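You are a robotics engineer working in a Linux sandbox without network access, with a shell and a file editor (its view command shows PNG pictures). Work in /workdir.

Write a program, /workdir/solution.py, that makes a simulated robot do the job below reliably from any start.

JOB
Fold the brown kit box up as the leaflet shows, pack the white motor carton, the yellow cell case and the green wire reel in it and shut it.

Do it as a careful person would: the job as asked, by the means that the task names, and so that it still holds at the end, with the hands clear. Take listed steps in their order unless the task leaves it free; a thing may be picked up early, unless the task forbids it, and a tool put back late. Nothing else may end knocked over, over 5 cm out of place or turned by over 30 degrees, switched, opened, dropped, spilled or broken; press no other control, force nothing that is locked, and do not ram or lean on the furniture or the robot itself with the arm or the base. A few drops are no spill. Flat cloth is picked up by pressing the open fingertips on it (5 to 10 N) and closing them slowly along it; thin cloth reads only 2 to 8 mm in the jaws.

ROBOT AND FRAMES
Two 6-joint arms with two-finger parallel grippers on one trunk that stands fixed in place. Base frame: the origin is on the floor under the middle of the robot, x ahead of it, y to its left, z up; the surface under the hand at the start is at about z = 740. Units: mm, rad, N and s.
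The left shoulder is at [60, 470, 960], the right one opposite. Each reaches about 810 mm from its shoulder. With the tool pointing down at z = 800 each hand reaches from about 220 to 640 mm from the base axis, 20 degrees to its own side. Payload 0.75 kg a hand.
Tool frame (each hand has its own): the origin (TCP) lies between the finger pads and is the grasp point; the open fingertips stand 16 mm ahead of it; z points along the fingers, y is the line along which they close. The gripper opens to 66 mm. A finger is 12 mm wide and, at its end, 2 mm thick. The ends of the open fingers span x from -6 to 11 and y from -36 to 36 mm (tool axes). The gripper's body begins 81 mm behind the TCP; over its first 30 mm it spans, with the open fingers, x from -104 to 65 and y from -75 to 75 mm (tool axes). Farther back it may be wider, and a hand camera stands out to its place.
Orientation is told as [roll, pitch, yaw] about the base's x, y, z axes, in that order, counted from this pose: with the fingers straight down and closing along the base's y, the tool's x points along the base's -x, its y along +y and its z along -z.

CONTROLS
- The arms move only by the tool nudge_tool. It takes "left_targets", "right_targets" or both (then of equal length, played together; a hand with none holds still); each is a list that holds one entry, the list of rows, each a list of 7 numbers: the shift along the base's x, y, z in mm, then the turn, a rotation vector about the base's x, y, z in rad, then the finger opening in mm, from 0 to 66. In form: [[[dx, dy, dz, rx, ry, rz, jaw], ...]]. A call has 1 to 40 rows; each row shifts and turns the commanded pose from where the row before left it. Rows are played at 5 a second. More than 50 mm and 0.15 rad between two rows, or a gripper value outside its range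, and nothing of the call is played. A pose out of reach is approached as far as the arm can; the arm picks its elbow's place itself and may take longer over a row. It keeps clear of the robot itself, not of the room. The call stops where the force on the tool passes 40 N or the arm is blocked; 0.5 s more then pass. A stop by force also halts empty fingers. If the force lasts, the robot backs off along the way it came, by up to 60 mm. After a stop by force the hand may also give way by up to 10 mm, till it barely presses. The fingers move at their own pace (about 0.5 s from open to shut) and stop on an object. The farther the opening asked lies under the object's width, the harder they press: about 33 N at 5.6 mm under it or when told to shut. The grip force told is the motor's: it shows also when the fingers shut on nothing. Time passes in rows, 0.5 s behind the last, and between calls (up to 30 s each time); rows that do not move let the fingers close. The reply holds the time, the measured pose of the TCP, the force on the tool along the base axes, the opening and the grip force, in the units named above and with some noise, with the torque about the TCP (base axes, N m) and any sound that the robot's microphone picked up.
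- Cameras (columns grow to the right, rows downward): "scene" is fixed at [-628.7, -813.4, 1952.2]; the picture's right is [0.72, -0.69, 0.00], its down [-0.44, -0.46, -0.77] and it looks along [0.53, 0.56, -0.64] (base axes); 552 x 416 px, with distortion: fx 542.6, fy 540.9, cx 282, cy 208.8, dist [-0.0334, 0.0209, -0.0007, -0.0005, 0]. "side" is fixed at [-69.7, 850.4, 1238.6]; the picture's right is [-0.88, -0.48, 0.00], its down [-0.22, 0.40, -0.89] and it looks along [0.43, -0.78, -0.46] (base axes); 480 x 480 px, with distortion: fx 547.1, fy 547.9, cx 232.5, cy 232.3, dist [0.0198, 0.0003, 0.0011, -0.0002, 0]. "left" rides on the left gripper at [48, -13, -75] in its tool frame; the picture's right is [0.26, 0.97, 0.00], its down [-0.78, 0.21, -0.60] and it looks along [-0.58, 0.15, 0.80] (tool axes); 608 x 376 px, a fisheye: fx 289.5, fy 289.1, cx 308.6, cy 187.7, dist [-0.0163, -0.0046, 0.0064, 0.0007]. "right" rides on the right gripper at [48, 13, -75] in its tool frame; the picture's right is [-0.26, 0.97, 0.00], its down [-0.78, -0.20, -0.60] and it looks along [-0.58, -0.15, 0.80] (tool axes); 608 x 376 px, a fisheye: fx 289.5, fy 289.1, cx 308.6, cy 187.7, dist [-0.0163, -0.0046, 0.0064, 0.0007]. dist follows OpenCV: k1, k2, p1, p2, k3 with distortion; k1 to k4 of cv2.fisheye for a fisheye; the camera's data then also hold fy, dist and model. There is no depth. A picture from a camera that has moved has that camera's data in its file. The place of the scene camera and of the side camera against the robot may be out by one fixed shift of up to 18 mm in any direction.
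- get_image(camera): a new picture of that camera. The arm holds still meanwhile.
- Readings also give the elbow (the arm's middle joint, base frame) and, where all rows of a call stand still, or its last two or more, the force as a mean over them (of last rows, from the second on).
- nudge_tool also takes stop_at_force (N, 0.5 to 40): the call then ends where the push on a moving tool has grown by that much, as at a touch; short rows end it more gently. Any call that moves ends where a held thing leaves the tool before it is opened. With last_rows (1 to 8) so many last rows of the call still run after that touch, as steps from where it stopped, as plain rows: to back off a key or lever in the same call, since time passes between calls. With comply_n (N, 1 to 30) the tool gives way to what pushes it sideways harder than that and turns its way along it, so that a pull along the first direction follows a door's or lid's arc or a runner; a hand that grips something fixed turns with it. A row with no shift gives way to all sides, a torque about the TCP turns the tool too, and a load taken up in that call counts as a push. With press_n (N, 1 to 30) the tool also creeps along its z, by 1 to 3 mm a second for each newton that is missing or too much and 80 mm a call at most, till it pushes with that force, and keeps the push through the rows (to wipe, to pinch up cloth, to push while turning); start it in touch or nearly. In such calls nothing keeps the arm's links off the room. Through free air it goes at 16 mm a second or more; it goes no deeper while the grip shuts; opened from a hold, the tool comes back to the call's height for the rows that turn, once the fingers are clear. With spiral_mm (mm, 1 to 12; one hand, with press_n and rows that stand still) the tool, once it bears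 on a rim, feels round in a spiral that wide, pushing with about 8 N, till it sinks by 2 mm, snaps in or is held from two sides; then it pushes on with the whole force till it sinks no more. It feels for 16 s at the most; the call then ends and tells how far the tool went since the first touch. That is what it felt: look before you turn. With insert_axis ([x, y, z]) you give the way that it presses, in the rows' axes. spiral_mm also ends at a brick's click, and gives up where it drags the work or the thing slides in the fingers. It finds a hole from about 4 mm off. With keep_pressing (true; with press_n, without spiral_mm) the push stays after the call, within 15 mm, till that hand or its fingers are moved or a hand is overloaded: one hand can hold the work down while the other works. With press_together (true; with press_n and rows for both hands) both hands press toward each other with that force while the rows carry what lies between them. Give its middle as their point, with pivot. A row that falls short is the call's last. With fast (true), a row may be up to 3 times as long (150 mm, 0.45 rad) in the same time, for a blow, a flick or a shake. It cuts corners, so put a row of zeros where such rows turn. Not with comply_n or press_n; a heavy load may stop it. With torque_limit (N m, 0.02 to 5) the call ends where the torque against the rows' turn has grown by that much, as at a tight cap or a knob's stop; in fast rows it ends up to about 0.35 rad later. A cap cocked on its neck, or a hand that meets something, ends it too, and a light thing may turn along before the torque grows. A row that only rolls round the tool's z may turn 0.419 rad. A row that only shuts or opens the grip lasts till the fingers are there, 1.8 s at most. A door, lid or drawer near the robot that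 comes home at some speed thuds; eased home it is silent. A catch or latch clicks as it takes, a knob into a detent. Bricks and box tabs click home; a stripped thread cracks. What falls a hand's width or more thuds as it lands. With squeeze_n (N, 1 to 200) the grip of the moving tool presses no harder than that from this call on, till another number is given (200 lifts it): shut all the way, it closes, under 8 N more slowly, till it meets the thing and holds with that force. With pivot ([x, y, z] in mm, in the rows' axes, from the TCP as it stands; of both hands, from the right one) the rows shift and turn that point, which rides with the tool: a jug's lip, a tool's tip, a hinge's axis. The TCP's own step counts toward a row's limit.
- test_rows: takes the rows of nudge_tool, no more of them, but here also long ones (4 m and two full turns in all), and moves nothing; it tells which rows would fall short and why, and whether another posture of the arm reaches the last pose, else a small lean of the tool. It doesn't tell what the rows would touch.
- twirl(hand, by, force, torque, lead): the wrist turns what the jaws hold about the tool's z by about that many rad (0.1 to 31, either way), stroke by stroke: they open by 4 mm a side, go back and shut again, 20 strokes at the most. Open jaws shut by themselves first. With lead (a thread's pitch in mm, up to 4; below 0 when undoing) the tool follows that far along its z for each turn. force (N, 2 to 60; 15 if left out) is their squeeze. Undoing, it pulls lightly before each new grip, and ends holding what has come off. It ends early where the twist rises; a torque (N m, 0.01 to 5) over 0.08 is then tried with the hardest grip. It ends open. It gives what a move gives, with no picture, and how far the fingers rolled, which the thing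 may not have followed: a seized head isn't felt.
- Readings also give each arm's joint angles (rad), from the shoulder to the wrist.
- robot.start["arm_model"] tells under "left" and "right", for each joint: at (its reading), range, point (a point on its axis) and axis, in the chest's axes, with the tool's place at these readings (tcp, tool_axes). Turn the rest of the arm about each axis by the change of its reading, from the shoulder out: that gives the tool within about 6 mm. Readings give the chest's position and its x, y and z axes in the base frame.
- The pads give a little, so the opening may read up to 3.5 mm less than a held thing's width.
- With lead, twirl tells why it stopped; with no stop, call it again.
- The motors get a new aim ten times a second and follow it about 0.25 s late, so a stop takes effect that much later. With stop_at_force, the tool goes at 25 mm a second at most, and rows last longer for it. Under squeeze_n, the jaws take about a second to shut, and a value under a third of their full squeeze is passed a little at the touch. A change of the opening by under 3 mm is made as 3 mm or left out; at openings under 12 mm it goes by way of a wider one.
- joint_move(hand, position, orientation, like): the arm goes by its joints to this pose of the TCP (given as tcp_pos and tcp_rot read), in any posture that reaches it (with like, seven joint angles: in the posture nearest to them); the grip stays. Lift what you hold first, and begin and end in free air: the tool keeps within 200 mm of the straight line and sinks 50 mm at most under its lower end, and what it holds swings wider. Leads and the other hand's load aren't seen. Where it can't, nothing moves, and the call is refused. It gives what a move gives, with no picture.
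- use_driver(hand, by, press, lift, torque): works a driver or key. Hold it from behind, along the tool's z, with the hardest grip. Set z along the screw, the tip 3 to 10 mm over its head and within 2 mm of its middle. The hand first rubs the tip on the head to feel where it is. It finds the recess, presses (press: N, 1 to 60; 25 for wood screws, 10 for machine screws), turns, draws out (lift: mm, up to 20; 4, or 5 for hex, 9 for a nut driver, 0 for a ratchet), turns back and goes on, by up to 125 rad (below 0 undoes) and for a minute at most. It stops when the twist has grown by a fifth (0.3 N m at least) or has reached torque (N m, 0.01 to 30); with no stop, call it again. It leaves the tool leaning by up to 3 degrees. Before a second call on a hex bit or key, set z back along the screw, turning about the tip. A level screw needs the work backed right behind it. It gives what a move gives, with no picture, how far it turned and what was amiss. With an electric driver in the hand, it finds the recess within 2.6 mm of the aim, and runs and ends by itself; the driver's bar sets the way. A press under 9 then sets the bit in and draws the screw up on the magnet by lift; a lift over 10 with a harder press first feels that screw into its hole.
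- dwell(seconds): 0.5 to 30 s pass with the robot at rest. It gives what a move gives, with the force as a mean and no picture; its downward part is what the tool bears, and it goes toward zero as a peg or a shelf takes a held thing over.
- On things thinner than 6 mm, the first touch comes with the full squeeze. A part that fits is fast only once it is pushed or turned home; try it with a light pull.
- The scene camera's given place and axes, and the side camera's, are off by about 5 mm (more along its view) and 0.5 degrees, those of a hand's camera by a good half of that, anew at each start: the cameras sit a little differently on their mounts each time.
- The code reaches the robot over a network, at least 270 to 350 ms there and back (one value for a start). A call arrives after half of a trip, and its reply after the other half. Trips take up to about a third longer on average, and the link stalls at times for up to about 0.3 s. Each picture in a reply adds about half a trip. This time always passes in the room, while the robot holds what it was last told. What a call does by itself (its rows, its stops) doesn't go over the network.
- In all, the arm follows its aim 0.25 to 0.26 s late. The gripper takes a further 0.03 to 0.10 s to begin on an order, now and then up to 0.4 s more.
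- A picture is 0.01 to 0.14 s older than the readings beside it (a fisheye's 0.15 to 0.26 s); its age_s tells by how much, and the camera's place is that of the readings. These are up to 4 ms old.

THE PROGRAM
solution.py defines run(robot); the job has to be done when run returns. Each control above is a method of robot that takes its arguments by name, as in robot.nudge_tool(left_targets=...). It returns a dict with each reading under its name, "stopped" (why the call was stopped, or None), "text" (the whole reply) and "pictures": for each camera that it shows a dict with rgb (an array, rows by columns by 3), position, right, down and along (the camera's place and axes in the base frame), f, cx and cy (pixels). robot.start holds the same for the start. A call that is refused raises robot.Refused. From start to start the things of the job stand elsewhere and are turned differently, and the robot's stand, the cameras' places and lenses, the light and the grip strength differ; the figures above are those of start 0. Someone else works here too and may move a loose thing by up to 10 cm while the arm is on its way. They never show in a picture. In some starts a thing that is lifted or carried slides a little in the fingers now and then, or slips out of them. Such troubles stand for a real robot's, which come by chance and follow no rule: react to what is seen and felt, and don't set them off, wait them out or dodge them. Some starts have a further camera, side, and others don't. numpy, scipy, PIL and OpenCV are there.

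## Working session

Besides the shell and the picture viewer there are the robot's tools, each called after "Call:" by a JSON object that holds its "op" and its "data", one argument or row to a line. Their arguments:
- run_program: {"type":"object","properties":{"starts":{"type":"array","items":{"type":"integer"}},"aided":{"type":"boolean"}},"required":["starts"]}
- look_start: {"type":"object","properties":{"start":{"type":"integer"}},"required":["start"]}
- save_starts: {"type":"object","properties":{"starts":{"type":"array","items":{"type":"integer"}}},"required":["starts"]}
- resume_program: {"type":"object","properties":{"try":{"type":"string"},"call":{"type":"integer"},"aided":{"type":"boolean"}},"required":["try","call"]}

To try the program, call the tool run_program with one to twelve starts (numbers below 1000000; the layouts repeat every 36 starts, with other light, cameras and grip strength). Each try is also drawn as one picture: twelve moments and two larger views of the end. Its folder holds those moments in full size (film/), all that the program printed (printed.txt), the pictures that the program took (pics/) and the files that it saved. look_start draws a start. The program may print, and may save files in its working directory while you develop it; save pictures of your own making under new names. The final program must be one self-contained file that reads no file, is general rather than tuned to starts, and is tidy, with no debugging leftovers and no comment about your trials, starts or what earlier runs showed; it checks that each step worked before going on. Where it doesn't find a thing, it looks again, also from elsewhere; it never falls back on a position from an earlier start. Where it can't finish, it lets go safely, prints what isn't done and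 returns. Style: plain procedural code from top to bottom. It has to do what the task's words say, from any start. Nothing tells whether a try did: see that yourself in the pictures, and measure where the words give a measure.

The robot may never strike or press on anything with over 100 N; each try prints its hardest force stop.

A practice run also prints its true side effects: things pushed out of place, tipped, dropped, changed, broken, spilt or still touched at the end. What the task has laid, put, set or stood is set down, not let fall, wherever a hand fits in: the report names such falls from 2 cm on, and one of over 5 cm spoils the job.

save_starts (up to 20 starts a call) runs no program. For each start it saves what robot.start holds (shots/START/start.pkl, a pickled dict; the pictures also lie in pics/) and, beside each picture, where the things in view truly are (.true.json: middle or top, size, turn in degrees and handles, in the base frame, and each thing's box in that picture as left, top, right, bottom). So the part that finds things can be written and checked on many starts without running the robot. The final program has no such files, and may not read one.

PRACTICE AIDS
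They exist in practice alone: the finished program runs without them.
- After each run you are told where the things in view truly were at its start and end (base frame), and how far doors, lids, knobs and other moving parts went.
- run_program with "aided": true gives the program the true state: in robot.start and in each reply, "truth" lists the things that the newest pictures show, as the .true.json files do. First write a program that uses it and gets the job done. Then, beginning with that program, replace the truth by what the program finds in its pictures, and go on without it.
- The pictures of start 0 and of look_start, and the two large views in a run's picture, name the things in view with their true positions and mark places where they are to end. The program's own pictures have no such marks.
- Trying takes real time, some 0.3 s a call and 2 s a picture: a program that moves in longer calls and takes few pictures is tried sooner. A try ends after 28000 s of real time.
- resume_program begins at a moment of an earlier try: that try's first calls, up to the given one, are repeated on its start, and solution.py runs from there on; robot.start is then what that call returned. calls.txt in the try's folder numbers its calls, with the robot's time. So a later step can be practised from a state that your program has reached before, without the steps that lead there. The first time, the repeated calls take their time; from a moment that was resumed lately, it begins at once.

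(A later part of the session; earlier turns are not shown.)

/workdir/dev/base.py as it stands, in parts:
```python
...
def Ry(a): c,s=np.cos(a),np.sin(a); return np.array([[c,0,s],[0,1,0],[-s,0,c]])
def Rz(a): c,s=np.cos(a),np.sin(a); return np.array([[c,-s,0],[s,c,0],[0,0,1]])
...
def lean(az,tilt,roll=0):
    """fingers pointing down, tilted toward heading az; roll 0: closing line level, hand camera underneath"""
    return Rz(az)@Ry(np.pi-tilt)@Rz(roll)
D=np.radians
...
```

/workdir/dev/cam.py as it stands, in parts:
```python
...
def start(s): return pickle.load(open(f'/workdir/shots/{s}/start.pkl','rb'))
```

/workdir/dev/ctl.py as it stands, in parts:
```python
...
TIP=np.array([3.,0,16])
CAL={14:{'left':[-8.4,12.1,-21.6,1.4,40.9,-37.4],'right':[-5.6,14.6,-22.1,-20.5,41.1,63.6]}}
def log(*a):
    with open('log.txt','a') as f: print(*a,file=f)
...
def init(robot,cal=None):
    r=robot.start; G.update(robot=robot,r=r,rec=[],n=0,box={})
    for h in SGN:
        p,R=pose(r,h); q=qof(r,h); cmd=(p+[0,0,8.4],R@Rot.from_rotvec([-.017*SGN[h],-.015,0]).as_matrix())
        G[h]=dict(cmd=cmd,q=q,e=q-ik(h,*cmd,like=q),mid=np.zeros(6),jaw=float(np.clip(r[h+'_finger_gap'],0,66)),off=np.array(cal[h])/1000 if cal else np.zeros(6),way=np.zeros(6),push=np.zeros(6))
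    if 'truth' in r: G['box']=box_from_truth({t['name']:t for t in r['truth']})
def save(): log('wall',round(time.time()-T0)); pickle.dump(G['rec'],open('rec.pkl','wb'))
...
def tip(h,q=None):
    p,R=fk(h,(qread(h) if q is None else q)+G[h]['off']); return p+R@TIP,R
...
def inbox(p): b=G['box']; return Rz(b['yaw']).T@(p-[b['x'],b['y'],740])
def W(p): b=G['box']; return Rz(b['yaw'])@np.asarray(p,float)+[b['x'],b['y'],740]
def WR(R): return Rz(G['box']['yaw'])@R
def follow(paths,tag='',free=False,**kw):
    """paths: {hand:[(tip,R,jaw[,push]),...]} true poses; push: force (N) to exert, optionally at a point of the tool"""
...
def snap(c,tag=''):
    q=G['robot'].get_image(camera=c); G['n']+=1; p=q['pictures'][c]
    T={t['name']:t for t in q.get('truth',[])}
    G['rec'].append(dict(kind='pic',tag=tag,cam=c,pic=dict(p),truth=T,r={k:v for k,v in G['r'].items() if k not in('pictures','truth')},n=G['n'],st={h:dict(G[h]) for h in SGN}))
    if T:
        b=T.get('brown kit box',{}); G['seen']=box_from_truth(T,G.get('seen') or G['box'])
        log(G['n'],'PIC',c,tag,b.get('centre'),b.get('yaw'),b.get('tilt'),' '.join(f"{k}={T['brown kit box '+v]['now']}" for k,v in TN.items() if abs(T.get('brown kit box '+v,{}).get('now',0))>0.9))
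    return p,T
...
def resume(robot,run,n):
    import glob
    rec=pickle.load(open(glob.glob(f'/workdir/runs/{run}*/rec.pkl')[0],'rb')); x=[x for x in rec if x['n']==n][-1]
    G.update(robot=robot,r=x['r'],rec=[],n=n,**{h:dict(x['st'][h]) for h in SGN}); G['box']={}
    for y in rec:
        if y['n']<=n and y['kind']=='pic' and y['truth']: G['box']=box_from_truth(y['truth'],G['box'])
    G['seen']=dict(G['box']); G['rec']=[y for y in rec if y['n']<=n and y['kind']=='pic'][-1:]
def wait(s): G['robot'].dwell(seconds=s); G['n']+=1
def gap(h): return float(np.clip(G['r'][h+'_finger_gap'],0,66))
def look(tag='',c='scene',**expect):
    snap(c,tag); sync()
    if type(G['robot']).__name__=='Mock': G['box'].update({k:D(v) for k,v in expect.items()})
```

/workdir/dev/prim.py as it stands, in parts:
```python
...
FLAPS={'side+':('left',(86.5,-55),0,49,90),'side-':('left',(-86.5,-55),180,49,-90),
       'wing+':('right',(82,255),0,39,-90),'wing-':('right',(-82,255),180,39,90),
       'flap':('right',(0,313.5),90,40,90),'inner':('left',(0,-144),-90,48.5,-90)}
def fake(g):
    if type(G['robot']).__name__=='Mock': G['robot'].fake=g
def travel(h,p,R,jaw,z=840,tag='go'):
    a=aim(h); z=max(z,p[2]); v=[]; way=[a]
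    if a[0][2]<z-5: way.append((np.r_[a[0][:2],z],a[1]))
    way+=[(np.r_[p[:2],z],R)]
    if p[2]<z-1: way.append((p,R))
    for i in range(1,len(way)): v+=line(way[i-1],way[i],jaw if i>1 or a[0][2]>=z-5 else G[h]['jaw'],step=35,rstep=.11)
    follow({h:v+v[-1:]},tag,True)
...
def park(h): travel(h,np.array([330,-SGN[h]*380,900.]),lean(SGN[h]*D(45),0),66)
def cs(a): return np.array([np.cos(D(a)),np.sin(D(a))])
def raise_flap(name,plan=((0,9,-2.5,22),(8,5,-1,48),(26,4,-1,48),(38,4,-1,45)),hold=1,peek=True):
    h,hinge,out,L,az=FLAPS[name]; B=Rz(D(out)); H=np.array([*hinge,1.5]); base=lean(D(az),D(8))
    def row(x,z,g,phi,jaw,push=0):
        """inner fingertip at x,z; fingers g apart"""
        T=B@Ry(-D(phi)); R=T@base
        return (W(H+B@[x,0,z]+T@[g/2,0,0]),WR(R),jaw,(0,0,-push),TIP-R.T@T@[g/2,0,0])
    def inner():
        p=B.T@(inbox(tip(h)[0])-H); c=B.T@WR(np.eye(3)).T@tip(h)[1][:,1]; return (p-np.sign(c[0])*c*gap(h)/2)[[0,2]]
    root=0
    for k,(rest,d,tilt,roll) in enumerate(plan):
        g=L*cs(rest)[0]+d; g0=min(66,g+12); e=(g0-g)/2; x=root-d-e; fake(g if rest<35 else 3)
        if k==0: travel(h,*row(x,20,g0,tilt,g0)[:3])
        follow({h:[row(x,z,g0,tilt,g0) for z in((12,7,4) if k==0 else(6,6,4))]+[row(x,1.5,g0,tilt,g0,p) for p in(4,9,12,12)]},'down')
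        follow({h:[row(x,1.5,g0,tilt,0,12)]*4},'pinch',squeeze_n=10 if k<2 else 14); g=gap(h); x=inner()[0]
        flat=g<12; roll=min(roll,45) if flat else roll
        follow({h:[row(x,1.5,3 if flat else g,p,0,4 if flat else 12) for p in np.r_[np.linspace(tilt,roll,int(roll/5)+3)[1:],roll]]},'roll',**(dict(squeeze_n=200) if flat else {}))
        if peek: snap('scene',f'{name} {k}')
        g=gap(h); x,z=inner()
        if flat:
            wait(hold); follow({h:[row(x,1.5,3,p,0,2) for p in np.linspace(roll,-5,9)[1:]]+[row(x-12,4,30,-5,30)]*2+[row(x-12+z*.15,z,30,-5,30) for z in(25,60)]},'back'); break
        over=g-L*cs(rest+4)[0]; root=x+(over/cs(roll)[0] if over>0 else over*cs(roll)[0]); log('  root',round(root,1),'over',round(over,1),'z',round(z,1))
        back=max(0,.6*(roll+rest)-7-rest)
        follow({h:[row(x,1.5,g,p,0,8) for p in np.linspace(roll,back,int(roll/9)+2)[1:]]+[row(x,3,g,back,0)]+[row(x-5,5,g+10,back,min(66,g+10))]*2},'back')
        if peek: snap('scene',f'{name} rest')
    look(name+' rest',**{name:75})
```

```bash
cd /workdir; cat > dev/lg.py <<'E'
import sys,glob,re
d=sorted(glob.glob('/workdir/runs/*'))[-1]; pat=sys.argv[1] if len(sys.argv)>1 else '.'
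for l in open(d+'/log.txt'):
    if re.search(pat,l): print(re.sub(r'\.0\b','',l.rstrip()).replace(' scene','')[:230])
E
python dev/lg.py 'PIC|pinch|roll|root|stop|wall|force|reach'
```

```text
14 PIC  [386, 78, 742] -180 0
17 pinch l [106.2 -56.6 0.4] d[-0.3 -1.6 -1.2] r[-0.1 -0.1 -0.3] F[-1 -3 20] g60.4
18 roll l [101.9 -58.2 8.1] d[-2.1 -3.2 -6.2] r[-0.8 0.1 -0.1] F[1 -4 6] g31.2
19 PIC side+ 0 [375, 81, 741] -178 0
  root -15.5 over -17.7 z 0.8
21 PIC side+ rest [374, 81, 741] -177 0
23 pinch l [95.9 -55.3 1.6] d[3.2 -0.3 -0.9] r[-0.2 -0.5 0.2] F[1 0 25] g61.2
24 roll l [87 -61.8 13.2] d[1.2 -6.8 -12.5] r[-1.9 0.2 -0.5] F[7 -6 3] g0
25 PIC side+ 1 [363, 85, 741] -176 0
  root -31.6 over -47.9 z 11.7
27 PIC side+ rest [363, 82, 741] -176 0
29 pinch l [79.4 -53.8 1.7] d[4.4 1.2 -0.8] r[-0.3 -0.4 0.3] F[5 -4 19] g0
30 roll l [80.5 -57.2 1.9] d[0.1 -2.2 -2.1] r[-0.4 0.1 -0] F[7 -6 3] g0
31 PIC side+ 2 [366, 82, 741] -176 0
34 PIC side+ rest [365, 82, 742] -176 0
37 pinch l [-109.4 -58.1 0.1] d[-2.9 -3.1 -1.5] r[-0.5 0.2 -0] F[3 -5 19] g52.8
38 roll l [-105 -57.6 7.7] d[2.4 -2.6 -5.2] r[-0.6 -0.6 0.8] F[-4 3 -1] g22.8
39 PIC side- 0 [368, 84, 741] -177 0 side-=2.3
  root -16.3 over -26.1 z 2
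41 PIC side- rest [370, 83, 741] -177 0 side-=2.5
43 pinch l [-102.2 -55.4 1.9] d[-10.2 -0.4 -0.5] r[0.1 1 -0.2] F[1 -2 12] g0
44 roll l [-102.9 -54.9 2.7] d[0.4 0.1 -1.4] r[-0.4 -0.1 0.3] F[-2 3 7] g0
45 PIC side- 1 [360, 81, 742] -175 0
48 PIC side- rest [372, 85, 742] -178 0 side-=2.3
52 pinch r [96 256.2 1] d[-1 1.2 -0.7] r[0.4 -0 0.1] F[1 3 21] g54.7
53 roll r [93.1 257.8 12] d[-0.9 2.8 -1.2] r[0.6 -0.3 0.5] F[7 6 18] g50.5
54 PIC wing+ 0 [371, 85, 742] -178 0 wing+=32.8
  root 0.2 over 11.6 z 0.9
56 PIC wing+ rest [373, 84, 742] -178 0 wing+=9.6
58 pinch r [96.8 257.5 1.6] d[-2.3 2.5 -0.9] r[0.4 0.1 -0] F[1 5 23] g50.9
59 roll r [90.3 260.7 16.6] d[2 5.7 -5.3] r[0.8 -0.6 1.1] F[11 5 12] g37.2
60 PIC wing+ 1 [375, 85, 742] -177 0 wing+=58.5
  root -4.6 over -0.9 z 1.2
62 PIC wing+ rest [378, 86, 742] -178 0 wing+=28.2
64 pinch r [90.5 257.9 1.8] d[-2.3 2.9 -0.7] r[0.3 -0.1 0.1] F[-0 4 23] g40.7
65 roll r [83.5 261.1 16.8] d[-0.3 6.1 -1.3] r[0.4 -0.7 0.9] F[8 7 20] g27
66 PIC wing+ 2 [378, 87, 742] -178 0 wing+=84.8
  root -11.9 over -6.8 z 5.2
68 PIC wing+ rest [381, 88, 741] -178 0 wing+=43.6
70 pinch r [77.4 257.9 2.1] d[-6 2.9 -0.5] r[0.1 0.6 0.1] F[-4 1 19] g13.7
71 roll r [76.7 260.8 2.3] d[1.3 5.8 -5.6] r[0.7 -0.5 0.8] F[11 7 13] g2.3
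72 PIC wing+ 3 [378, 87, 742] -179 0 wing+=133.4
  root -25 over -26.7 z -0
74 PIC wing+ rest [381, 89, 741] -178 0 wing+=75.5
75 PIC wing+ rest [381, 89, 741] -178 0 wing+=75.4
78 pinch r [-98.5 258.3 0.3] d[-1.5 3.3 -1.4] r[0.3 0.2 -0] F[5 4 19] g57.8
79 roll r [-93 257 7.6] d[3.4 2 -6.3] r[0.5 -0.5 -0.3] F[-3 -2 -2] g4.6
80 PIC wing- 0 [386, 89, 742] -176 0 wing+=71.4
  root -23 over -34.3 z 5.2
82 PIC wing- rest [387, 89, 742] -175 0 wing+=71.4
84 pinch r [-82.5 255.6 1.6] d[-6.6 0.6 -0.9] r[-0.1 1 0.1] F[-5 -2 16] g0
85 roll r [-83.3 253.8 4.1] d[0.2 -1.2 0] r[-0.2 -0.1 -0] F[-2 -1 8] g0
86 PIC wing- 1 [385, 89, 742] -176 0 wing+=71.3
89 PIC wing- rest [387, 89, 742] -175 0 wing+=71.3
92 pinch r [2.7 327.5 0.2] d[2.7 -1.5 -1.4] r[0.3 -0.1 0.2] F[7 2 26] g57
93 roll r [2.4 324.8 12] d[2.4 -0.7 -1.7] r[-0.1 -0.4 -0.5] F[9 6 17] g52.1
94 PIC flap 0 [387, 89, 742] -175 0 wing+=71.3 flap=33.3
  root 0.3 over 12.2 z 0.8
96 PIC flap rest [386, 96, 742] -175 0 wing+=71.3 flap=11.3
98 pinch r [-0.5 328.2 1.2] d[-0.5 -2.9 -1.3] r[-0.2 0 -0.1] F[4 -3 18] g43.3
99 roll r [1.3 321.7 16.8] d[1.3 0.7 -2.3] r[-0.2 -0.2 -1] F[7 8 17] g37.2
100 PIC flap 1 [387, 94, 742] -175 0 wing+=71.3 flap=61.2
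  root -5.6 over -1.9 z 1.5
102 PIC flap rest [386, 95, 742] -175 0 wing+=71.3 flap=29.7
104 pinch r [0.2 322.6 1.3] d[0.2 -1.2 -1.3] r[-0.2 -0.1 0] F[2 -2 20] g40.3
105 roll r [2.2 314.5 16.5] d[2.2 -1.5 -1.5] r[0.1 -0.4 -0.5] F[8 6 20] g25.5
106 PIC flap 2 [387, 96, 742] -175 0 wing+=71.3 flap=90.2
  root -13.7 over -9.1 z 5.5
108 PIC flap rest [387, 94, 742] -175 0 wing+=71.2 flap=53.5
110 pinch r [-0.2 309.6 1.6] d[-0.2 -4 -1] r[-0.4 0.3 -0.1] F[0 -5 22] g17.1
111 roll r [1 311.3 4.3] d[1 4.2 -4.7] r[-0.1 -0.8 -0.9] F[5 11 12] g2.3
112 PIC flap 3 [388, 87, 742] -175 0 wing+=71.2 flap=135.4
  root -22.4 over -27.4 z 2
114 PIC flap rest [387, 93, 742] -175 0 wing+=71.2 flap=79
115 PIC flap rest [387, 93, 742] -175 0 wing+=71.2 flap=78.9
wall 126
```

```bash
cd /workdir; python - <<'E'
s=open('dev/prim.py').read()
i=s.index('def raise_flap')
s=s[:i]+'''def raise_flap(name,hold=1,peek=True,tilt0=-2.5):
    h,hinge,out,L,az=FLAPS[name]; B=Rz(D(out)); H=np.array([*hinge,1.5]); base=lean(D(az),D(8))
    def row(x,z,g,phi,jaw,push=0):
        """inner fingertip at x,z; fingers g apart"""
        T=B@Ry(-D(phi)); R=T@base
        return (W(H+B@[x,0,z]+T@[g/2,0,0]),WR(R),jaw,(0,0,-push),TIP-R.T@T@[g/2,0,0])
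    def inner():
        p=B.T@(inbox(tip(h)[0])-H); c=B.T@WR(np.eye(3)).T@tip(h)[1][:,1]; return (p-np.sign(c[0])*c*gap(h)/2)[[0,2]]
    root=0; rest=0
    for k in range(6):
        first=rest<3; tilt=tilt0 if first else -1.5; roll=22 if first else 48 if rest<35 else 45
        w=L*cs(rest)[0]; g0=min(66,w+17); x=root+w+5-g0; fake(w+5 if rest<35 else 3)
        if k==0: travel(h,*row(x,20,g0,tilt,g0)[:3])
        follow({h:[row(x,z,g0,tilt,g0) for z in((12,7,4) if k==0 else(6,6,4))]+[row(x,1.5,g0,tilt,g0,p) for p in(4,9,12,12)]+[row(x,1.5,g0,tilt,w+(5 if first else 2),12)]*3},'down',squeeze_n=200)
        follow({h:[row(x,1.5,g0,tilt,0,12)]*2},'pinch',squeeze_n=8 if first else 11 if rest<35 else 20); g=gap(h); x=inner()[0]
        if rest>=35: g=3
        follow({h:[row(x,1.5,g,p,0,12 if rest<35 else 6) for p in np.r_[np.linspace(tilt,roll,int(roll/5)+3)[1:],roll]]},'roll')
        if peek: snap('scene',f'{name} {k}')
        g=gap(h); x,z=inner()
        if rest>=35:
            wait(hold); follow({h:[row(x,1.5,3,p,0,2) for p in np.linspace(roll,-5,9)[1:]]+[row(x-12,4,30,-5,30)]*2+[row(x-12+z*.15,z,30,-5,30) for z in(25,60)]},'back'); break
        over=g-L*cs(rest+4)[0]; log('  x',round(x,1),'over',round(over,1),'z',round(z,1))
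        if g<L*.45: follow({h:[row(x,12,g,roll,g),row(x,25,66,roll/2,66),row(x,40,66,0,66)]},'slip'); look(name+' slipped'); return False
        root=x+max(over,0)/cs(roll)[0]; new=.6*(roll+rest+(8 if first else 3))-7; back=max(0,new-rest); rest=new
        follow({h:[row(x,1.5,g,p,0,8) for p in np.linspace(roll,back,int(roll/9)+2)[1:]]+[row(x,3,g,back,0)]+[row(x-5,5,g+10,back,min(66,g+10))]*2},'back')
    look(name+' rest',**{name:75}); return True
'''
open('dev/prim.py','w').write(s)
E
cat > solution.py <<'E'
import sys; sys.path.insert(0,'/workdir/dev')
from prim import *
def run(robot):
    resume(robot,'023',14) if robot.start['t']>0 else init(robot,CAL[14])
    try: main()
    finally: save()
def main():
    for n in('side+','side-'): any(raise_flap(n,tilt0=t) for t in(-2.5,-3.5,-1.5))
    park('left')
    for n in('wing+','wing-','flap'): any(raise_flap(n,tilt0=t) for t in(-2.5,-3.5,-1.5))
E
python dev/mock.py 14 023 14; sed -n 12,17p runs/023_start14/calls.txt | cut -c1-100
```

```text
call 39 {'left fast'} [ 0.7  0.7  1.5 -0.   0.6 -0.8]
call 42 {'left rail low'} [ 0.9  0.7  1.9 -1.8  0.4  0.9]
call 45 {'left fast'} [ 0.6  0.7  1.1  0.2  1.2 -1. ]
call 79 {'right rail low', 'right fast'} [ 0.8  0.7  2.  -2.   0.5  1. ]
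call 81 {'right fast'} [ 0.7  0.6  1.8 -0.2  0.4 -0.8]
call 84 {'right rail low', 'right fast'} [ 0.8  0.6  2.1 -2.   0.5  1.1]
call 86 {'right fast'} [ 0.6  0.6  1.7  0.   0.5 -1. ]
call 89 {'right rail low', 'right fast'} [ 0.8  0.7  2.  -2.   0.4  1. ]
call 92 {'right fast'} [ 0.6  0.6  1.4  0.2  1.1 -1.2]
ok 116 calls 145.00000000000014
12 34.4 s nudge_tool
13 40.1 s nudge_tool
14 40.4 s get_image
15 45.1 s nudge_tool
16 47.3 s nudge_tool
17 53.8 s nudge_tool
```

Call:
{"op": "resume_program", "data": {
  "try": "023_start14",
  "call": 14,
  "aided": true
}}

```text
start 14: the program ran to its end; ended at 377 s after 138 calls; force stops 0; side effects: none; picture: runs/024_start14/film.png
truly, at the start (base frame, mm): brown kit box middle [398.0, -18.0, 741.0], turned 173.0 degrees; white motor carton middle [512.0, 276.0, 755.0], turned -154.0 degrees; brown kit box inside top [398.0, -20.0, 743.0], turned 173.0 degrees; yellow cell case middle [334.0, -409.0, 751.0], turned -22.0 degrees; green wire reel middle [361.0, 366.0, 754.0], turned 20.0 degrees; brown kit box back wall middle [385.0, -133.0, 741.0], turned to -0.0 degrees (shut 90.0, open 0.0); brown kit box right back ear middle [274.0, -120.0, 741.0], turned to 0.0 degrees (shut 90.0, open 0.0); brown kit box right front ear middle [301.0, 111.0, 741.0], turned to -0.0 degrees (shut 90.0, open 0.0); brown kit box inner wall middle [418.0, 153.0, 741.0], turned to 0.0 degrees (shut 90.0, open 0.0); brown kit box wall top middle [415.0, 125.0, 741.0], turned to -0.0 degrees (shut 90.0, open 0.0); brown kit box front wall middle [411.0, 98.0, 741.0], turned to -0.0 degrees (shut 90.0, open 0.0); brown kit box lid middle [372.0, -244.0, 741.0], turned to 0.0 degrees (shut 90.0, open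 0.0); brown kit box right lid wing middle [271.0, -235.0, 741.0], turned to 0.0 degrees (shut 90.0, open 0.0); brown kit box right side middle [288.0, -5.0, 741.0], turned to 0.0 degrees (shut 90.0, open 0.0); brown kit box left back ear middle [495.0, -146.0, 741.0], turned to 0.0 degrees (shut 90.0, open 0.0); brown kit box left lid wing middle [472.0, -259.0, 741.0], turned to 0.0 degrees (shut 90.0, open 0.0)
truly, at the end (base frame, mm): brown kit box middle [305.0, 64.0, 742.0], turned -177.0 degrees; white motor carton middle [512.0, 276.0, 755.0], turned -154.0 degrees; brown kit box inside top [305.0, 62.0, 743.0], turned -177.0 degrees; yellow cell case middle [334.0, -409.0, 751.0], turned -22.0 degrees; green wire reel middle [361.0, 366.0, 754.0], turned 20.0 degrees; brown kit box lid flap middle [322.0, -255.0, 761.0], turned to 71.7 degrees (shut 90.0, open 0.0); brown kit box lid middle [317.0, -163.0, 741.0], turned to 0.0 degrees (shut 90.0, open 0.0); brown kit box right lid wing middle [216.0, -171.0, 742.0], turned to 0.8 degrees (shut 90.0, open 0.0); brown kit box left lid wing middle [418.0, -161.0, 742.0], turned to 0.3 degrees (shut 90.0, open 0.0); brown kit box back wall middle [311.0, -52.0, 742.0], turned to -0.0 degrees (shut 90.0, open 0.0); brown kit box inner wall middle [296.0, 235.0, 742.0], turned to -0.0 degrees (shut 90.0, open 0.0); brown kit box right back ear middle [201.0, -57.0, 743.0], turned to 0.0 degrees (shut 90.0, open 0.0); brown kit box wall top middle [298.0, 208.0, 742.0], turned to 0.1 degrees (shut 90.0, open 0.0); brown kit box left back ear middle [422.0, -46.0, 742.0], turned to 0.3 degrees (shut 90.0, open 0.0); brown kit box front wall middle [299.0, 180.0, 742.0], turned to -0.0 degrees (shut 90.0, open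 0.0); brown kit box left front ear middle [410.0, 187.0, 742.0], turned to 0.6 degrees (shut 90.0, open 0.0)
truly, parts that move: brown kit box back wall turns from 90 (shut) to 0 (open) degrees: -0 at the start, -0.1 to -0 on the way, -0 at the end; brown kit box right back ear turns from 90 (shut) to 0 (open) degrees: 0 at the start, 0 to 0.1 on the way, 0 at the end; brown kit box right front ear turns from 90 (shut) to 0 (open) degrees: -0 at the start, -0 to 0.4 on the way, 0.3 at the end; brown kit box inner wall turns from 90 (shut) to 0 (open) degrees: 0 at the start, 0 to 0 on the way, -0 at the end; brown kit box wall top turns from 90 (shut) to 0 (open) degrees: -0 at the start, -0 to 0.2 on the way, 0.1 at the end; brown kit box front wall turns from 90 (shut) to 0 (open) degrees: -0 at the start, -0 to 0.1 on the way, -0 at the end; brown kit box lid turns from 90 (shut) to 0 (open) degrees: 0 at the start, 0 to 0.3 on the way, 0 at the end; brown kit box right lid wing turns from 90 (shut) to 0 (open) degrees: 0 at the start, 0 to 0.8 on the way, 0.8 at the end
```

```bash
cd /workdir; python dev/lg.py 'PIC|down|pinch|roll|over|stop|wall|force|reach' | sed -E 's/ d\[[^]]*\] r\[[^]]*\]//'
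```

```text
16 down l [108.4 -56.7 0.5] F[-0 -3 20] g58.1
17 pinch l [108.4 -56.6 0.5] F[0 -3 20] g57.8
18 roll l [102.8 -56.6 8.9] F[-4 -1 8] g36.5
19 PIC side+ 0 [378, 79, 742] -178 0 side+=3.3
  x -0.6 over -12.4 z 0.5
21 down l [110.5 -53.9 1.3] F[0 2 23] g54
22 pinch l [111.4 -53.8 1.6] F[4 -2 19] g45.6
23 roll l [104.3 -60 9.7] F[8 -6 4] g0
24 PIC side+ 1 [369, 84, 741] -177 0 side+=3
  x 17.8 over -47.3 z 8.2
26 PIC side+ slipped [369, 83, 741] -177 0 side+=3
28 down l [107.7 -55.5 15.6] F[-1 2 4] g66.1 short ["left hand out of reach, approached as far as the arm can: row 1 (row 1: the arm would meet the robot's body; short by 4 mm and 0 rad)"]
29 pinch l [108.7 -54.7 14.2] F[-0 -0 3] g46 short ["left hand out of reach, approached as far as the arm can: row 1 (row 1: the arm would meet the robot's body; short by 26 mm and 0.035 rad)"]
30 roll l [109 -55.3 13.4] F[0 -0 3] g26.2 short ["left hand out of reach, approached as far as the arm can: row 1 (row 1: the arm would meet the robot's body; short by 16 mm and 0.07 rad)"]
31 PIC side+ 0 [369, 83, 741] -177 0 side+=3
  x 9.4 over -22.7 z 12.6
33 down l [115.3 -55.3 7.3] F[-2 4 0] g65 short ["left hand out of reach, approached as far as the arm can: row 3 (row 3: the arm would meet the robot's body; short by 10 mm and 0.017 rad)"]
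34 pinch l [115.3 -55.6 7.1] F[-2 2 -0] g50.2 short ["left hand out of reach, approached as far as the arm can: row 1 (row 1: the arm would meet the robot's body; short by 11 mm and 0.017 rad)"]
35 roll l [106.2 -58.5 19] F[6 -5 4] g0
36 PIC side+ 1 [369, 83, 741] -177 0 side+=3
  x 19.7 over -47.3 z 17.5
38 PIC side+ slipped [369, 83, 742] -176 0 side+=3
40 down l [106.6 -54.1 11.5] F[-2 1 4] g66.1 short ["left hand out of reach, approached as far as the arm can: row 4 (row 4: the arm would meet the robot's body; short by 6 mm and 0.017 rad)"]
41 pinch l [107.6 -53.5 10.2] F[-0 1 3] g54 short ["left hand out of reach, approached as far as the arm can: row 1 (row 1: the arm would meet the robot's body; short by 19 mm and 0.035 rad)"]
42 roll l [108.9 -62.2 3.9] F[5 -5 2] g6.8
43 PIC side+ 0 [360, 87, 741] -175 0 side+=2.9
  x 19.2 over -42.1 z 1.1
45 PIC side+ slipped [372, 83, 741] -176 0 side+=3
47 down l [-107.3 -56.9 0.5] F[3 -2 15] g56.2
48 pinch l [-108.3 -56.7 0.3] F[4 -2 15] g54.3
49 roll l [-102.1 -55.7 9.7] F[-3 3 -2] g33.8
50 PIC side- 0 [376, 83, 742] -177 0 side+=3.1
  x -0.2 over -15.1 z 2
52 down l [-110.6 -55.1 2.3] F[3 -4 12] g50.2
53 pinch l [-115.3 -57.1 1.7] F[0 -3 12] g0
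54 roll l [-114.2 -55.4 2] F[3 -1 17] g0
55 PIC side- 1 [363, 80, 742] -176 0 side+=3.1
  x 27.7 over -47.3 z 0.5
57 PIC side- slipped [351, 81, 742] -176 0 side+=3.2
59 down l [-109.4 -55.9 0.6] F[3 -2 16] g54.3
60 pinch l [-112.5 -56.1 0.4] F[-2 1 16] g46.7
61 roll l [-106.3 -56.9 6.6] F[-3 5 -1] g14.4
62 PIC side- 0 [357, 83, 741] -178 0 side+=3.2
  x 13.1 over -34.5 z 2.5
64 PIC side- slipped [349, 80, 742] -176 0 side+=3.2
66 down l [-105.8 -56.1 0.5] F[1 -1 18] g60
67 pinch l [-105.9 -56.1 0.5] F[2 -1 18] g60
68 roll l [-99.2 -57.9 10.2] F[-3 2 -1] g33.4
69 PIC side- 0 [354, 82, 742] -177 0 side+=3.2
  x -2.9 over -15.5 z 2.6
71 down l [-109.5 -56.5 2.2] F[4 -5 12] g50.2
72 pinch l [-113.5 -58.2 1.9] F[-3 -1 12] g0
73 roll l [-112.4 -56.7 1.6] F[2 -1 17] g0
74 PIC side- 1 [338, 78, 742] -175 0 side+=3.2
  x 25.9 over -47.3 z 0.1
76 PIC side- slipped [325, 82, 742] -175 0 side+=3.2 fear-=1
79 down r [98.7 255.2 13.6] F[-1 -2 3] g55.9 short ["right hand out of reach, approached as far as the arm can: row 1 (row 1: the arm would meet the robot's body; short by 5 mm and 0 rad)"]
80 pinch r [98.8 255.6 13] F[1 2 2] g35.3 short ["right hand out of reach, approached as far as the arm can: row 1 (row 1: the arm would meet the robot's body; short by 24 mm and 0.017 rad)"]
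81 roll r [100.1 255.2 12.8] F[1 1 3] g0.4 short ["right hand out of reach, approached as far as the arm can: row 1 (row 1: the arm would meet the robot's body; short by 19 mm and 0.07 rad)"]
82 PIC wing+ 0 [325, 82, 742] -175 0 side+=3.2
  x 17.9 over -38.5 z 11.3
83 slip r [113.1 255.5 21.2] F[5 5 2] g65.7 stopped in row 3 (right hand): the arm was blocked (arm near the robot's body); the commanded pose is now the measured one
84 PIC wing+ slipped [325, 82, 742] -175 0 side+=3.2 fear-=1
86 down r [95.1 254 16.1] F[-1 0 3] g56.2 short ["right hand out of reach, approached as far as the arm can: row 1 (row 1: the arm would meet the robot's body; short by 5 mm and 0 rad)"]
87 pinch r [96.2 254.1 15.1] F[1 1 2] g24.3 short ["right hand out of reach, approached as far as the arm can: row 1 (row 1: the arm would meet the robot's body; short by 30 mm and 0.052 rad)"]
88 roll r [96.6 254.1 14.9] F[-1 -2 3] g2.3 short ["right hand out of reach, approached as far as the arm can: row 1 (row 1: the arm would meet the robot's body; short by 19 mm and 0.087 rad)"]
89 PIC wing+ 0 [325, 82, 742] -175 0 side+=3.2
  x 13.5 over -36.6 z 13.5
91 PIC wing+ slipped [325, 82, 742] -175 0 side+=3.2 fear-=1
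93 down r [99.5 256.1 12.8] F[-0 -1 4] g57.4 short ["right hand out of reach, approached as far as the arm can: row 2 (row 2: the arm would meet the robot's body; short by 5 mm and 0 rad)"]
94 pinch r [99.1 256.4 12] F[1 -0 2] g33.4 short ["right hand out of reach, approached as far as the arm can: row 1 (row 1: the arm would meet the robot's body; short by 17 mm and 0.017 rad)"]
95 roll r [99.5 257.1 11.9] F[-0 -0 3] g9.5 short ["right hand out of reach, approached as far as the arm can: row 1 (row 1: the arm would meet the robot's body; short by 15 mm and 0.087 rad)"]
96 PIC wing+ 0 [325, 82, 742] -175 0 side+=3.2
  x 12.7 over -29.4 z 10.6
97 slip r [112.7 256 26.3] F[5 5 2] g66.1 stopped in row 3 (right hand): the arm was blocked (arm near the robot's body); the commanded pose is now the measured one
98 PIC wing+ slipped [325, 82, 742] -175 0 side+=3.2 fear-=1
100 down r [-99 254.5 0.3] F[-2 -2 18] g49.8
101 pinch r [-99.1 254.5 0.3] F[1 -0 16] g49.8
102 roll r [-94.8 253.8 8.4] F[-4 -5 -1] g25.1
103 PIC wing- 0 [328, 81, 741] -174 0
  x 1.2 over -13.8 z 2.3
105 down r [-105.8 253.6 2.2] F[4 3 12] g41
106 pinch r [-108.6 254.8 1.9] F[-1 1 11] g0
107 roll r [-109 250.6 3.3] F[-5 -2 16] g0
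108 PIC wing- 1 [323, 83, 742] -176 0
  x 27 over -37.7 z 1.8
110 PIC wing- slipped [313, 79, 742] -176 0
112 down r [-99.9 254.8 0.3] F[5 3 16] g46.7
113 pinch r [-100 254.9 0.4] F[2 3 19] g46.4
114 roll r [-93.8 255.3 7.2] F[-2 -3 -2] g16
115 PIC wing- 0 [316, 77, 742] -175 0
  x 4.3 over -22.9 z 2.8
117 PIC wing- slipped [314, 78, 742] -176 0
119 down r [-97.9 256 1.1] F[-1 -1 18] g49
120 pinch r [-97.8 256 1.1] F[-2 0 15] g49
121 roll r [-90.5 255.6 8.2] F[-4 -3 -2] g25.5
122 PIC wing- 0 [316, 77, 741] -175 0
  x -3.4 over -13.4 z 2.1
124 down r [-98.4 255 2.5] F[4 3 13] g40.7
125 pinch r [-101.4 256.1 2.1] F[1 1 10] g0
126 roll r [-100.1 252.4 3.3] F[-2 -1 16] g0
127 PIC wing- 1 [309, 80, 742] -177 0
  x 18.1 over -37.7 z 1.8
129 PIC wing- slipped [294, 78, 742] -177 0
131 down r [3 331 1.5] F[7 3 22] g49
132 pinch r [2.8 331 1.5] F[7 3 24] g49
133 roll r [1.8 328.9 11.6] F[9 5 16] g45.2
134 PIC flap 0 [295, 76, 742] -177 0 flap=29
  x -5.4 over 5.3 z 1.4
136 down r [-0.3 333.4 1.8] F[0 -0 17] g46.7
137 pinch r [-0.3 333.5 1.8] F[-1 1 18] g46.7
138 roll r [0.5 328 18.2] F[4 6 10] g35
139 PIC flap 1 [295, 75, 742] -176 0 flap=61
  x 2.9 over -3.6 z 3.5
141 down r [-0.7 331.2 1.7] F[1 -2 20] g40.7
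142 pinch r [-0.7 331.2 1.7] F[-0 -2 21] g40.3
143 roll r [1.7 323.2 18.2] F[7 2 17] g23.9
144 PIC flap 2 [295, 74, 742] -176 0 flap=88.8
  x 1.8 over -9.2 z 7.8
146 down r [-0.9 328.5 2] F[1 -3 14] g33.8
147 pinch r [-1.1 326.9 2.5] F[1 -4 15] g2.3
148 roll r [-1.6 326.6 4.3] F[4 7 7] g2.7
149 PIC flap 3 [305, 64, 743] -177 1 flap=127.6
152 PIC flap rest [305, 64, 742] -177 0 flap=71.7
wall 153
```

```bash
cd /workdir; cat >> dev/prim.py <<'E'
def pinch_test(name,tilt=-2.5,press=14,side=3,top=45,end=-7):
    h,hinge,out,L,az=FLAPS[name]; B=Rz(D(out)); H=np.array([*hinge,1.5]); base=lean(D(az),D(8))
    def row(x,z,g,phi,jaw,push=0,side=0):
        T=B@Ry(-D(phi)); R=T@base
        return (W(H+B@[x,0,z]+T@[g/2,0,0]),WR(R),jaw,WR(B)@[-side,0,-push],TIP-R.T@T@[g/2,0,0])
    g0=min(66,L+19); x=L+5-g0; travel(h,*row(x,20,g0,tilt,g0)[:3])
    v=[row(x,z,g0,tilt,g0) for z in(12,7,4)]+[row(x,1.5,g0,tilt,g0,p) for p in(4,9,press,press)]+[row(x,1.5,g0,tilt,g0-j,press) for j in(3,6,9,9)]
    follow({h:v},'down',squeeze_n=200); g=gap(h); fake(L)
    P=np.arange(0,top+1,5.); J=np.maximum(g0-12-3*np.arange(len(P)),L+end); Gs=np.maximum(J+2,L)
    v=[row(x+(g0-gg)/2,1.5,gg,p,j,press,side) for p,j,gg in zip(P,J,Gs)]
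    follow({h:v+v[-1:]},'roll'); g2=gap(h); snap('scene',f'{name} g {g} {g2}')
    x=x+(g0-L)/2
    follow({h:[row(x,1.5,L,p,J[-1],8) for p in np.linspace(top,18,4)[1:]]+[row(x,3,L,18,J[-1])]+[row(x-5,5,L+10,18,L+12)]*2+[row(x-5,z,L+10,10,L+12) for z in(20,45)]},'back'); look(name+' rest')
E
cat > solution.py <<'E'
import sys; sys.path.insert(0,'/workdir/dev')
from prim import *
def run(robot):
    resume(robot,'023',14) if robot.start['t']>0 else init(robot,CAL[14])
    try: main()
    finally: save()
def main():
    for n in('side+','side-','inner'): pinch_test(n)
    park('left')
    for n in('wing+','wing-','flap'): pinch_test(n)
E
python dev/mock.py 14 023 14
```

```text
call 11 {'left fast'} [ 0.7  0.6  1.4  0.   0.8 -0.9]
call 28 {'right fast'} [ 0.8  0.7  2.  -1.9  0.4  0.9]
call 30 {'right fast'} [ 0.6  0.6  1.6  0.   0.7 -1.1]
ok 37 calls 58.00000000000002
```

Call:
{"op": "resume_program", "data": {
  "try": "023_start14",
  "call": 14,
  "aided": true
}}

```text
start 14: the program ran to its end; ended at 142 s after 37 calls; force stops 0; side effects: none; picture: runs/025_start14/film.png
truly, at the start (base frame, mm): brown kit box middle [398.0, -18.0, 741.0], turned 173.0 degrees; white motor carton middle [512.0, 276.0, 755.0], turned -154.0 degrees; brown kit box inside top [398.0, -20.0, 743.0], turned 173.0 degrees; yellow cell case middle [334.0, -409.0, 751.0], turned -22.0 degrees; green wire reel middle [361.0, 366.0, 754.0], turned 20.0 degrees; brown kit box back wall middle [385.0, -133.0, 741.0], turned to -0.0 degrees (shut 90.0, open 0.0); brown kit box right back ear middle [274.0, -120.0, 741.0], turned to 0.0 degrees (shut 90.0, open 0.0); brown kit box right front ear middle [301.0, 111.0, 741.0], turned to -0.0 degrees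 (shut 90.0, open 0.0); brown kit box inner wall middle [418.0, 153.0, 741.0], turned to 0.0 degrees (shut 90.0, open 0.0); brown kit box wall top middle [415.0, 125.0, 741.0], turned to -0.0 degrees (shut 90.0, open 0.0); brown kit box front wall middle [411.0, 98.0, 741.0], turned to -0.0 degrees (shut 90.0, open 0.0); brown kit box lid middle [372.0, -244.0, 741.0], turned to 0.0 degrees (shut 90.0, open 0.0); brown kit box right lid wing middle [271.0, -235.0, 741.0], turned to 0.0 degrees (shut 90.0, open 0.0); brown kit box right side middle [288.0, -5.0, 741.0], turned to 0.0 degrees (shut 90.0, open 0.0); brown kit box left back ear middle [495.0, -146.0, 741.0], turned to 0.0 degrees (shut 90.0, open 0.0); brown kit box left lid wing middle [472.0, -259.0, 741.0], turned to 0.0 degrees (shut 90.0, open 0.0)
truly, at the end (base frame, mm): brown kit box middle [397.0, 76.0, 742.0], turned -180.0 degrees; white motor carton middle [516.0, 277.0, 755.0], turned -156.0 degrees; brown kit box inside top [397.0, 75.0, 743.0], turned -180.0 degrees; yellow cell case middle [334.0, -409.0, 751.0], turned -22.0 degrees; green wire reel middle [361.0, 366.0, 754.0], turned 20.0 degrees; brown kit box lid flap middle [400.0, -256.0, 750.0], turned to 23.6 degrees (shut 90.0, open 0.0); brown kit box lid middle [399.0, -151.0, 741.0], turned to 0.0 degrees (shut 90.0, open 0.0); brown kit box left lid wing middle [500.0, -153.0, 742.0], turned to 0.5 degrees (shut 90.0, open 0.0); brown kit box right lid wing middle [298.0, -155.0, 743.0], turned to 4.9 degrees (shut 90.0, open 0.0); brown kit box back wall middle [398.0, -40.0, 742.0], turned to -0.1 degrees (shut 90.0, open 0.0); brown kit box inner wall middle [396.0, 247.0, 749.0], turned to 19.1 degrees (shut 90.0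, open 0.0); brown kit box wall top middle [396.0, 220.0, 741.0], turned to 0.0 degrees (shut 90.0, open 0.0); brown kit box left back ear middle [509.0, -39.0, 742.0], turned to 0.1 degrees (shut 90.0, open 0.0); brown kit box right back ear middle [287.0, -40.0, 742.0], turned to 0.1 degrees (shut 90.0, open 0.0); brown kit box right front ear middle [286.0, 193.0, 742.0], turned to 0.3 degrees (shut 90.0, open 0.0); brown kit box front wall middle [397.0, 193.0, 742.0], turned to 0.0 degrees (shut 90.0, open 0.0)
truly, parts that move: brown kit box back wall turns from 90 (shut) to 0 (open) degrees: -0 at the start, -0.5 to -0 on the way, -0.1 at the end; brown kit box right back ear turns from 90 (shut) to 0 (open) degrees: 0 at the start, 0 to 0.1 on the way, 0.1 at the end; brown kit box right front ear turns from 90 (shut) to 0 (open) degrees: -0 at the start, -0 to 0.5 on the way, 0.3 at the end; brown kit box inner wall turns from 90 (shut) to 0 (open) degrees: 0 at the start, 0 to 43.2 on the way, 19.1 at the end; brown kit box wall top turns from 90 (shut) to 0 (open) degrees: -0 at the start, -0 to 5 on the way, 0 at the end; brown kit box front wall turns from 90 (shut) to 0 (open) degrees: -0 at the start, -0.2 to 0.3 on the way, 0 at the end; brown kit box lid turns from 90 (shut) to 0 (open) degrees: 0 at the start, 0 to 0.4 on the way, 0 at the end; brown kit box right lid wing turns from 90 (shut) to 0 (open) degrees: 0 at the start, 0 to 4.9 on the way, 4.9 at the end
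```

```bash
cd /workdir; python dev/lg.py 'PIC|roll|stop|wall|force|reach' | sed -E 's/ r\[[^]]*\]//' | cut -c1-150
```

```text
17 roll l [98.7 -58.1 15] d[-1.6 -3.1 -5.3] F[8 -3 13] g39.5
18 PIC side+ g 59.3 39.5 [390, 78, 742] -180 0
20 PIC side+ rest [392, 77, 741] -180 0
23 roll l [-97.8 -54.3 17.5] d[2.6 0.7 -2.8] F[3 -4 22] g41.8
24 PIC side- g 59.7 41.8 [393, 75, 742] -180 0
26 PIC side- rest [395, 75, 741] -180 0
29 roll l [2.8 -156.9 18.1] d[2.8 0.5 -2] F[4 -11 19] g42.9
30 PIC inner g 61.6 42.9 [394, 69, 742] 180 0 top=4.9 inner=43.2
31 back l [2.5 -158.7 17.1] d[2.5 5.3 -34.5] F[0 -0 3] g43.3 stopped in row 1 (left hand): the held thing left the tool; the commanded pose is now the
32 PIC inner rest [394, 69, 742] 180 0 top=4.1 inner=37.8
36 roll r [88.4 258.4 11.8] d[-2.9 3.4 -5] F[7 5 18] g29.3
37 PIC wing+ g 53.6 29.3 [398, 67, 742] -180 0 wing+=4.9 inner=19.1
39 PIC wing+ rest [399, 69, 742] -179 0 wing+=4.9 inner=19.1
42 roll r [-90.1 252.9 15.1] d[1.1 -2.1 -1.7] F[3 4 23] g31.5
43 PIC wing- g 52.1 31.5 [398, 70, 742] -180 0 wing+=4.9 inner=19.1
45 PIC wing- rest [398, 68, 742] -180 0 wing+=4.9 inner=19.1
48 roll r [1.7 322.9 16.3] d[1.7 -0.2 -0.8] F[5 11 18] g36.9
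49 PIC flap g 55.1 36.9 [397, 74, 742] -180 0 wing+=4.9 inner=19.1 flap=49.3
51 PIC flap rest [397, 76, 742] -180 0 wing+=4.9 inner=19.1 flap=23.6
wall 42
```

```bash
cd /workdir; cat >> dev/prim.py <<'E'
def vee_test(name):
    h,hinge,out,L,az=FLAPS[name]; B=Rz(D(out)); H=np.array([*hinge,1.5]); base=lean(D(az),D(8))
    def row(z,phi,jaw=66,push=0): return (W(H+B@[L+5-33,0,z+33*abs(np.sin(D(phi+2.6)))]),WR(B@Ry(-D(phi))@base),jaw,(0,0,-push))
    travel(h,*row(20,-8)[:3]); follow({h:[row(z,-8) for z in(12,7,4,1,0)]+[row(0,-8,66,p) for p in(4,8)]},'x'); o=[]
    for phi in(-8,-6,-4,-2,0,2,4,-2.5):
        follow({h:[row(0,phi,66,10)]*2},'x'); p,R=tip(h); c=WR(B).T@R[:,1]; c*=np.sign(c[0]); o.append(f'{np.degrees(c[2]):.1f}:{p[2]-740:.1f}')
    log('VEE',name,*o); snap(h,name); follow({h:[row(0,-2.5,j,12) for j in(63,60,57,57)]},'x'); snap(h,name+' 57')
    follow({h:[row(0,p,j,12) for p,j in((0,54),(3,51),(6,48),(6,48))]},'x'); snap(h,name+' 6deg')
    follow({h:[row(z,0,66) for z in(8,20,40)]},'x'); look()
E
cat > solution.py <<'E'
import sys; sys.path.insert(0,'/workdir/dev')
from prim import *
def run(robot):
    resume(robot,'023',14) if robot.start['t']>0 else init(robot,CAL[14])
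    try: main()
    finally: save()
def main():
    for n in('side+','side-','inner'): vee_test(n)
    park('left')
    for n in('wing+','wing-','flap'): vee_test(n)
E
python dev/mock.py 14 023 14
```

```text
ok 103 calls 62.79999999999994
```

Call:
{"op": "resume_program", "data": {
  "try": "023_start14",
  "call": 14,
  "aided": true
}}

```text
start 14: the program ran to its end; ended at 182 s after 103 calls; force stops 0; side effects: none; picture: runs/026_start14/film.png
truly, at the start (base frame, mm): brown kit box middle [398.0, -18.0, 741.0], turned 173.0 degrees; white motor carton middle [512.0, 276.0, 755.0], turned -154.0 degrees; brown kit box inside top [398.0, -20.0, 743.0], turned 173.0 degrees; yellow cell case middle [334.0, -409.0, 751.0], turned -22.0 degrees; green wire reel middle [361.0, 366.0, 754.0], turned 20.0 degrees; brown kit box back wall middle [385.0, -133.0, 741.0], turned to -0.0 degrees (shut 90.0, open 0.0); brown kit box right back ear middle [274.0, -120.0, 741.0], turned to 0.0 degrees (shut 90.0, open 0.0); brown kit box right front ear middle [301.0, 111.0, 741.0], turned to -0.0 degrees (shut 90.0, open 0.0); brown kit box inner wall middle [418.0, 153.0, 741.0], turned to 0.0 degrees (shut 90.0, open 0.0); brown kit box wall top middle [415.0, 125.0, 741.0], turned to -0.0 degrees (shut 90.0, open 0.0); brown kit box front wall middle [411.0, 98.0, 741.0], turned to -0.0 degrees (shut 90.0, open 0.0); brown kit box lid middle [372.0, -244.0, 741.0], turned to 0.0 degrees (shut 90.0, open 0.0); brown kit box right lid wing middle [271.0, -235.0, 741.0], turned to 0.0 degrees (shut 90.0, open 0.0); brown kit box right side middle [288.0, -5.0, 741.0], turned to 0.0 degrees (shut 90.0, open 0.0); brown kit box left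 back ear middle [495.0, -146.0, 741.0], turned to 0.0 degrees (shut 90.0, open 0.0); brown kit box left lid wing middle [472.0, -259.0, 741.0], turned to 0.0 degrees (shut 90.0, open 0.0)
truly, at the end (base frame, mm): brown kit box middle [388.0, 74.0, 742.0], turned -180.0 degrees; white motor carton middle [513.0, 276.0, 755.0], turned -154.0 degrees; brown kit box inside top [388.0, 72.0, 743.0], turned -180.0 degrees; yellow cell case middle [334.0, -409.0, 751.0], turned -22.0 degrees; green wire reel middle [361.0, 366.0, 754.0], turned 20.0 degrees; brown kit box lid flap middle [390.0, -260.0, 742.0], turned to 0.1 degrees (shut 90.0, open 0.0); brown kit box lid middle [390.0, -153.0, 741.0], turned to 0.1 degrees (shut 90.0, open 0.0); brown kit box left lid wing middle [491.0, -156.0, 742.0], turned to 0.1 degrees (shut 90.0, open 0.0); brown kit box right lid wing middle [288.0, -157.0, 742.0], turned to 0.3 degrees (shut 90.0, open 0.0); brown kit box back wall middle [389.0, -42.0, 742.0], turned to -0.2 degrees (shut 90.0, open 0.0); brown kit box inner wall middle [386.0, 246.0, 742.0], turned to 0.6 degrees (shut 90.0, open 0.0); brown kit box wall top middle [386.0, 218.0, 742.0], turned to 1.1 degrees (shut 90.0, open 0.0); brown kit box left back ear middle [500.0, -41.0, 742.0], turned to -0.0 degrees (shut 90.0, open 0.0); brown kit box right back ear middle [278.0, -43.0, 742.0], turned to 0.2 degrees (shut 90.0, open 0.0); brown kit box right front ear middle [276.0, 191.0, 742.0], turned to 0.1 degrees (shut 90.0, open 0.0); brown kit box front wall middle [387.0, 190.0, 742.0], turned to 0.0 degrees (shut 90.0, open 0.0)
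truly, parts that move: brown kit box back wall turns from 90 (shut) to 0 (open) degrees: -0 at the start, -0.2 to -0 on the way, -0.2 at the end; brown kit box right back ear turns from 90 (shut) to 0 (open) degrees: 0 at the start, 0 to 0.2 on the way, 0.2 at the end; brown kit box right front ear turns from 90 (shut) to 0 (open) degrees: -0 at the start, -0 to 0.1 on the way, 0.1 at the end; brown kit box inner wall turns from 90 (shut) to 0 (open) degrees: 0 at the start, 0 to 4.9 on the way, 0.6 at the end; brown kit box wall top turns from 90 (shut) to 0 (open) degrees: -0 at the start, -0 to 5.1 on the way, 1.1 at the end; brown kit box front wall turns from 90 (shut) to 0 (open) degrees: -0 at the start, -0.2 to 0.1 on the way, 0 at the end; brown kit box lid turns from 90 (shut) to 0 (open) degrees: 0 at the start, 0 to 0.1 on the way, 0.1 at the end; brown kit box right lid wing turns from 90 (shut) to 0 (open) degrees: 0 at the start, 0 to 12.5 on the way, 0.3 at the end
```

```bash
cd /workdir; python dev/lg.py 'VEE|6deg|stop|wall|force|reach' | cut -c1-150; python - <<'E'
import pickle,glob,cv2,numpy as np
d=sorted(glob.glob('/workdir/runs/*'))[-1]
R=[x for x in pickle.load(open(d+'/rec.pkl','rb')) if x['kind']=='pic' and x['cam']!='scene']
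ims=[]
for x in R[:6]:
    im=cv2.resize(x['pic']['rgb'][::-1,::-1,::-1][90:300,130:480],None,fx=1.45,fy=1.45,interpolation=cv2.INTER_CUBIC).copy(); cv2.putText(im,x['tag'],(4,14),0,.5,(0,255,255),1); ims.append(im)
cv2.imwrite('/workdir/m.png',np.vstack([np.hstack(ims[i:i+3]) for i in (0,3)]))
E
```

```text
VEE side+ -7.6:3.2 -5.4:1.8 -3.4:0.9 -1.4:0.9 0.7:2 2.2:2.9 4.3:4.4 -2.2:1
29 PIC left side+ 6deg [386, 78, 741] -180 0 side+=9.1
VEE side- -8.5:3.8 -6.6:3 -4.5:1.9 -2.5:0.7 -0.4:1.4 1.3:2.5 3.4:3.7 -2.6:0.4
46 PIC left side- 6deg [392, 76, 741] -179 0
VEE inner -7.8:4.2 -5.6:2.8 -4:1.9 -2:0.7 0.3:2.3 1.9:3.2 4.2:4.5 -2.5:1.5
63 PIC left inner 6deg [387, 74, 741] -178 0 top=5.1 inner=4.9
VEE wing+ -7.8:4.2 -5.7:2.9 -3.5:1.5 -1.8:1.2 0.4:2.7 2.5:3.8 4.2:4.7 -2.3:1.5
81 PIC right wing+ 6deg [387, 67, 742] -178 0 wing+=12.5 top=1.3
VEE wing- -7.8:3.6 -6:2.9 -4:1.3 -2:0.7 -0.1:2 2.1:3.2 3.7:4.1 -2.8:0.6
98 PIC right wing- 6deg [391, 67, 742] -179 0 wing-=11 top=1.2
VEE flap -7.7:3.9 -5.7:2.7 -3.5:1.6 -1.9:0.8 0.3:2.2 2.3:3.6 4.1:4.3 -2.5:1.3
115 PIC right flap 6deg [388, 68, 742] -180 0 top=1.2 flap=11.8
wall 68
```

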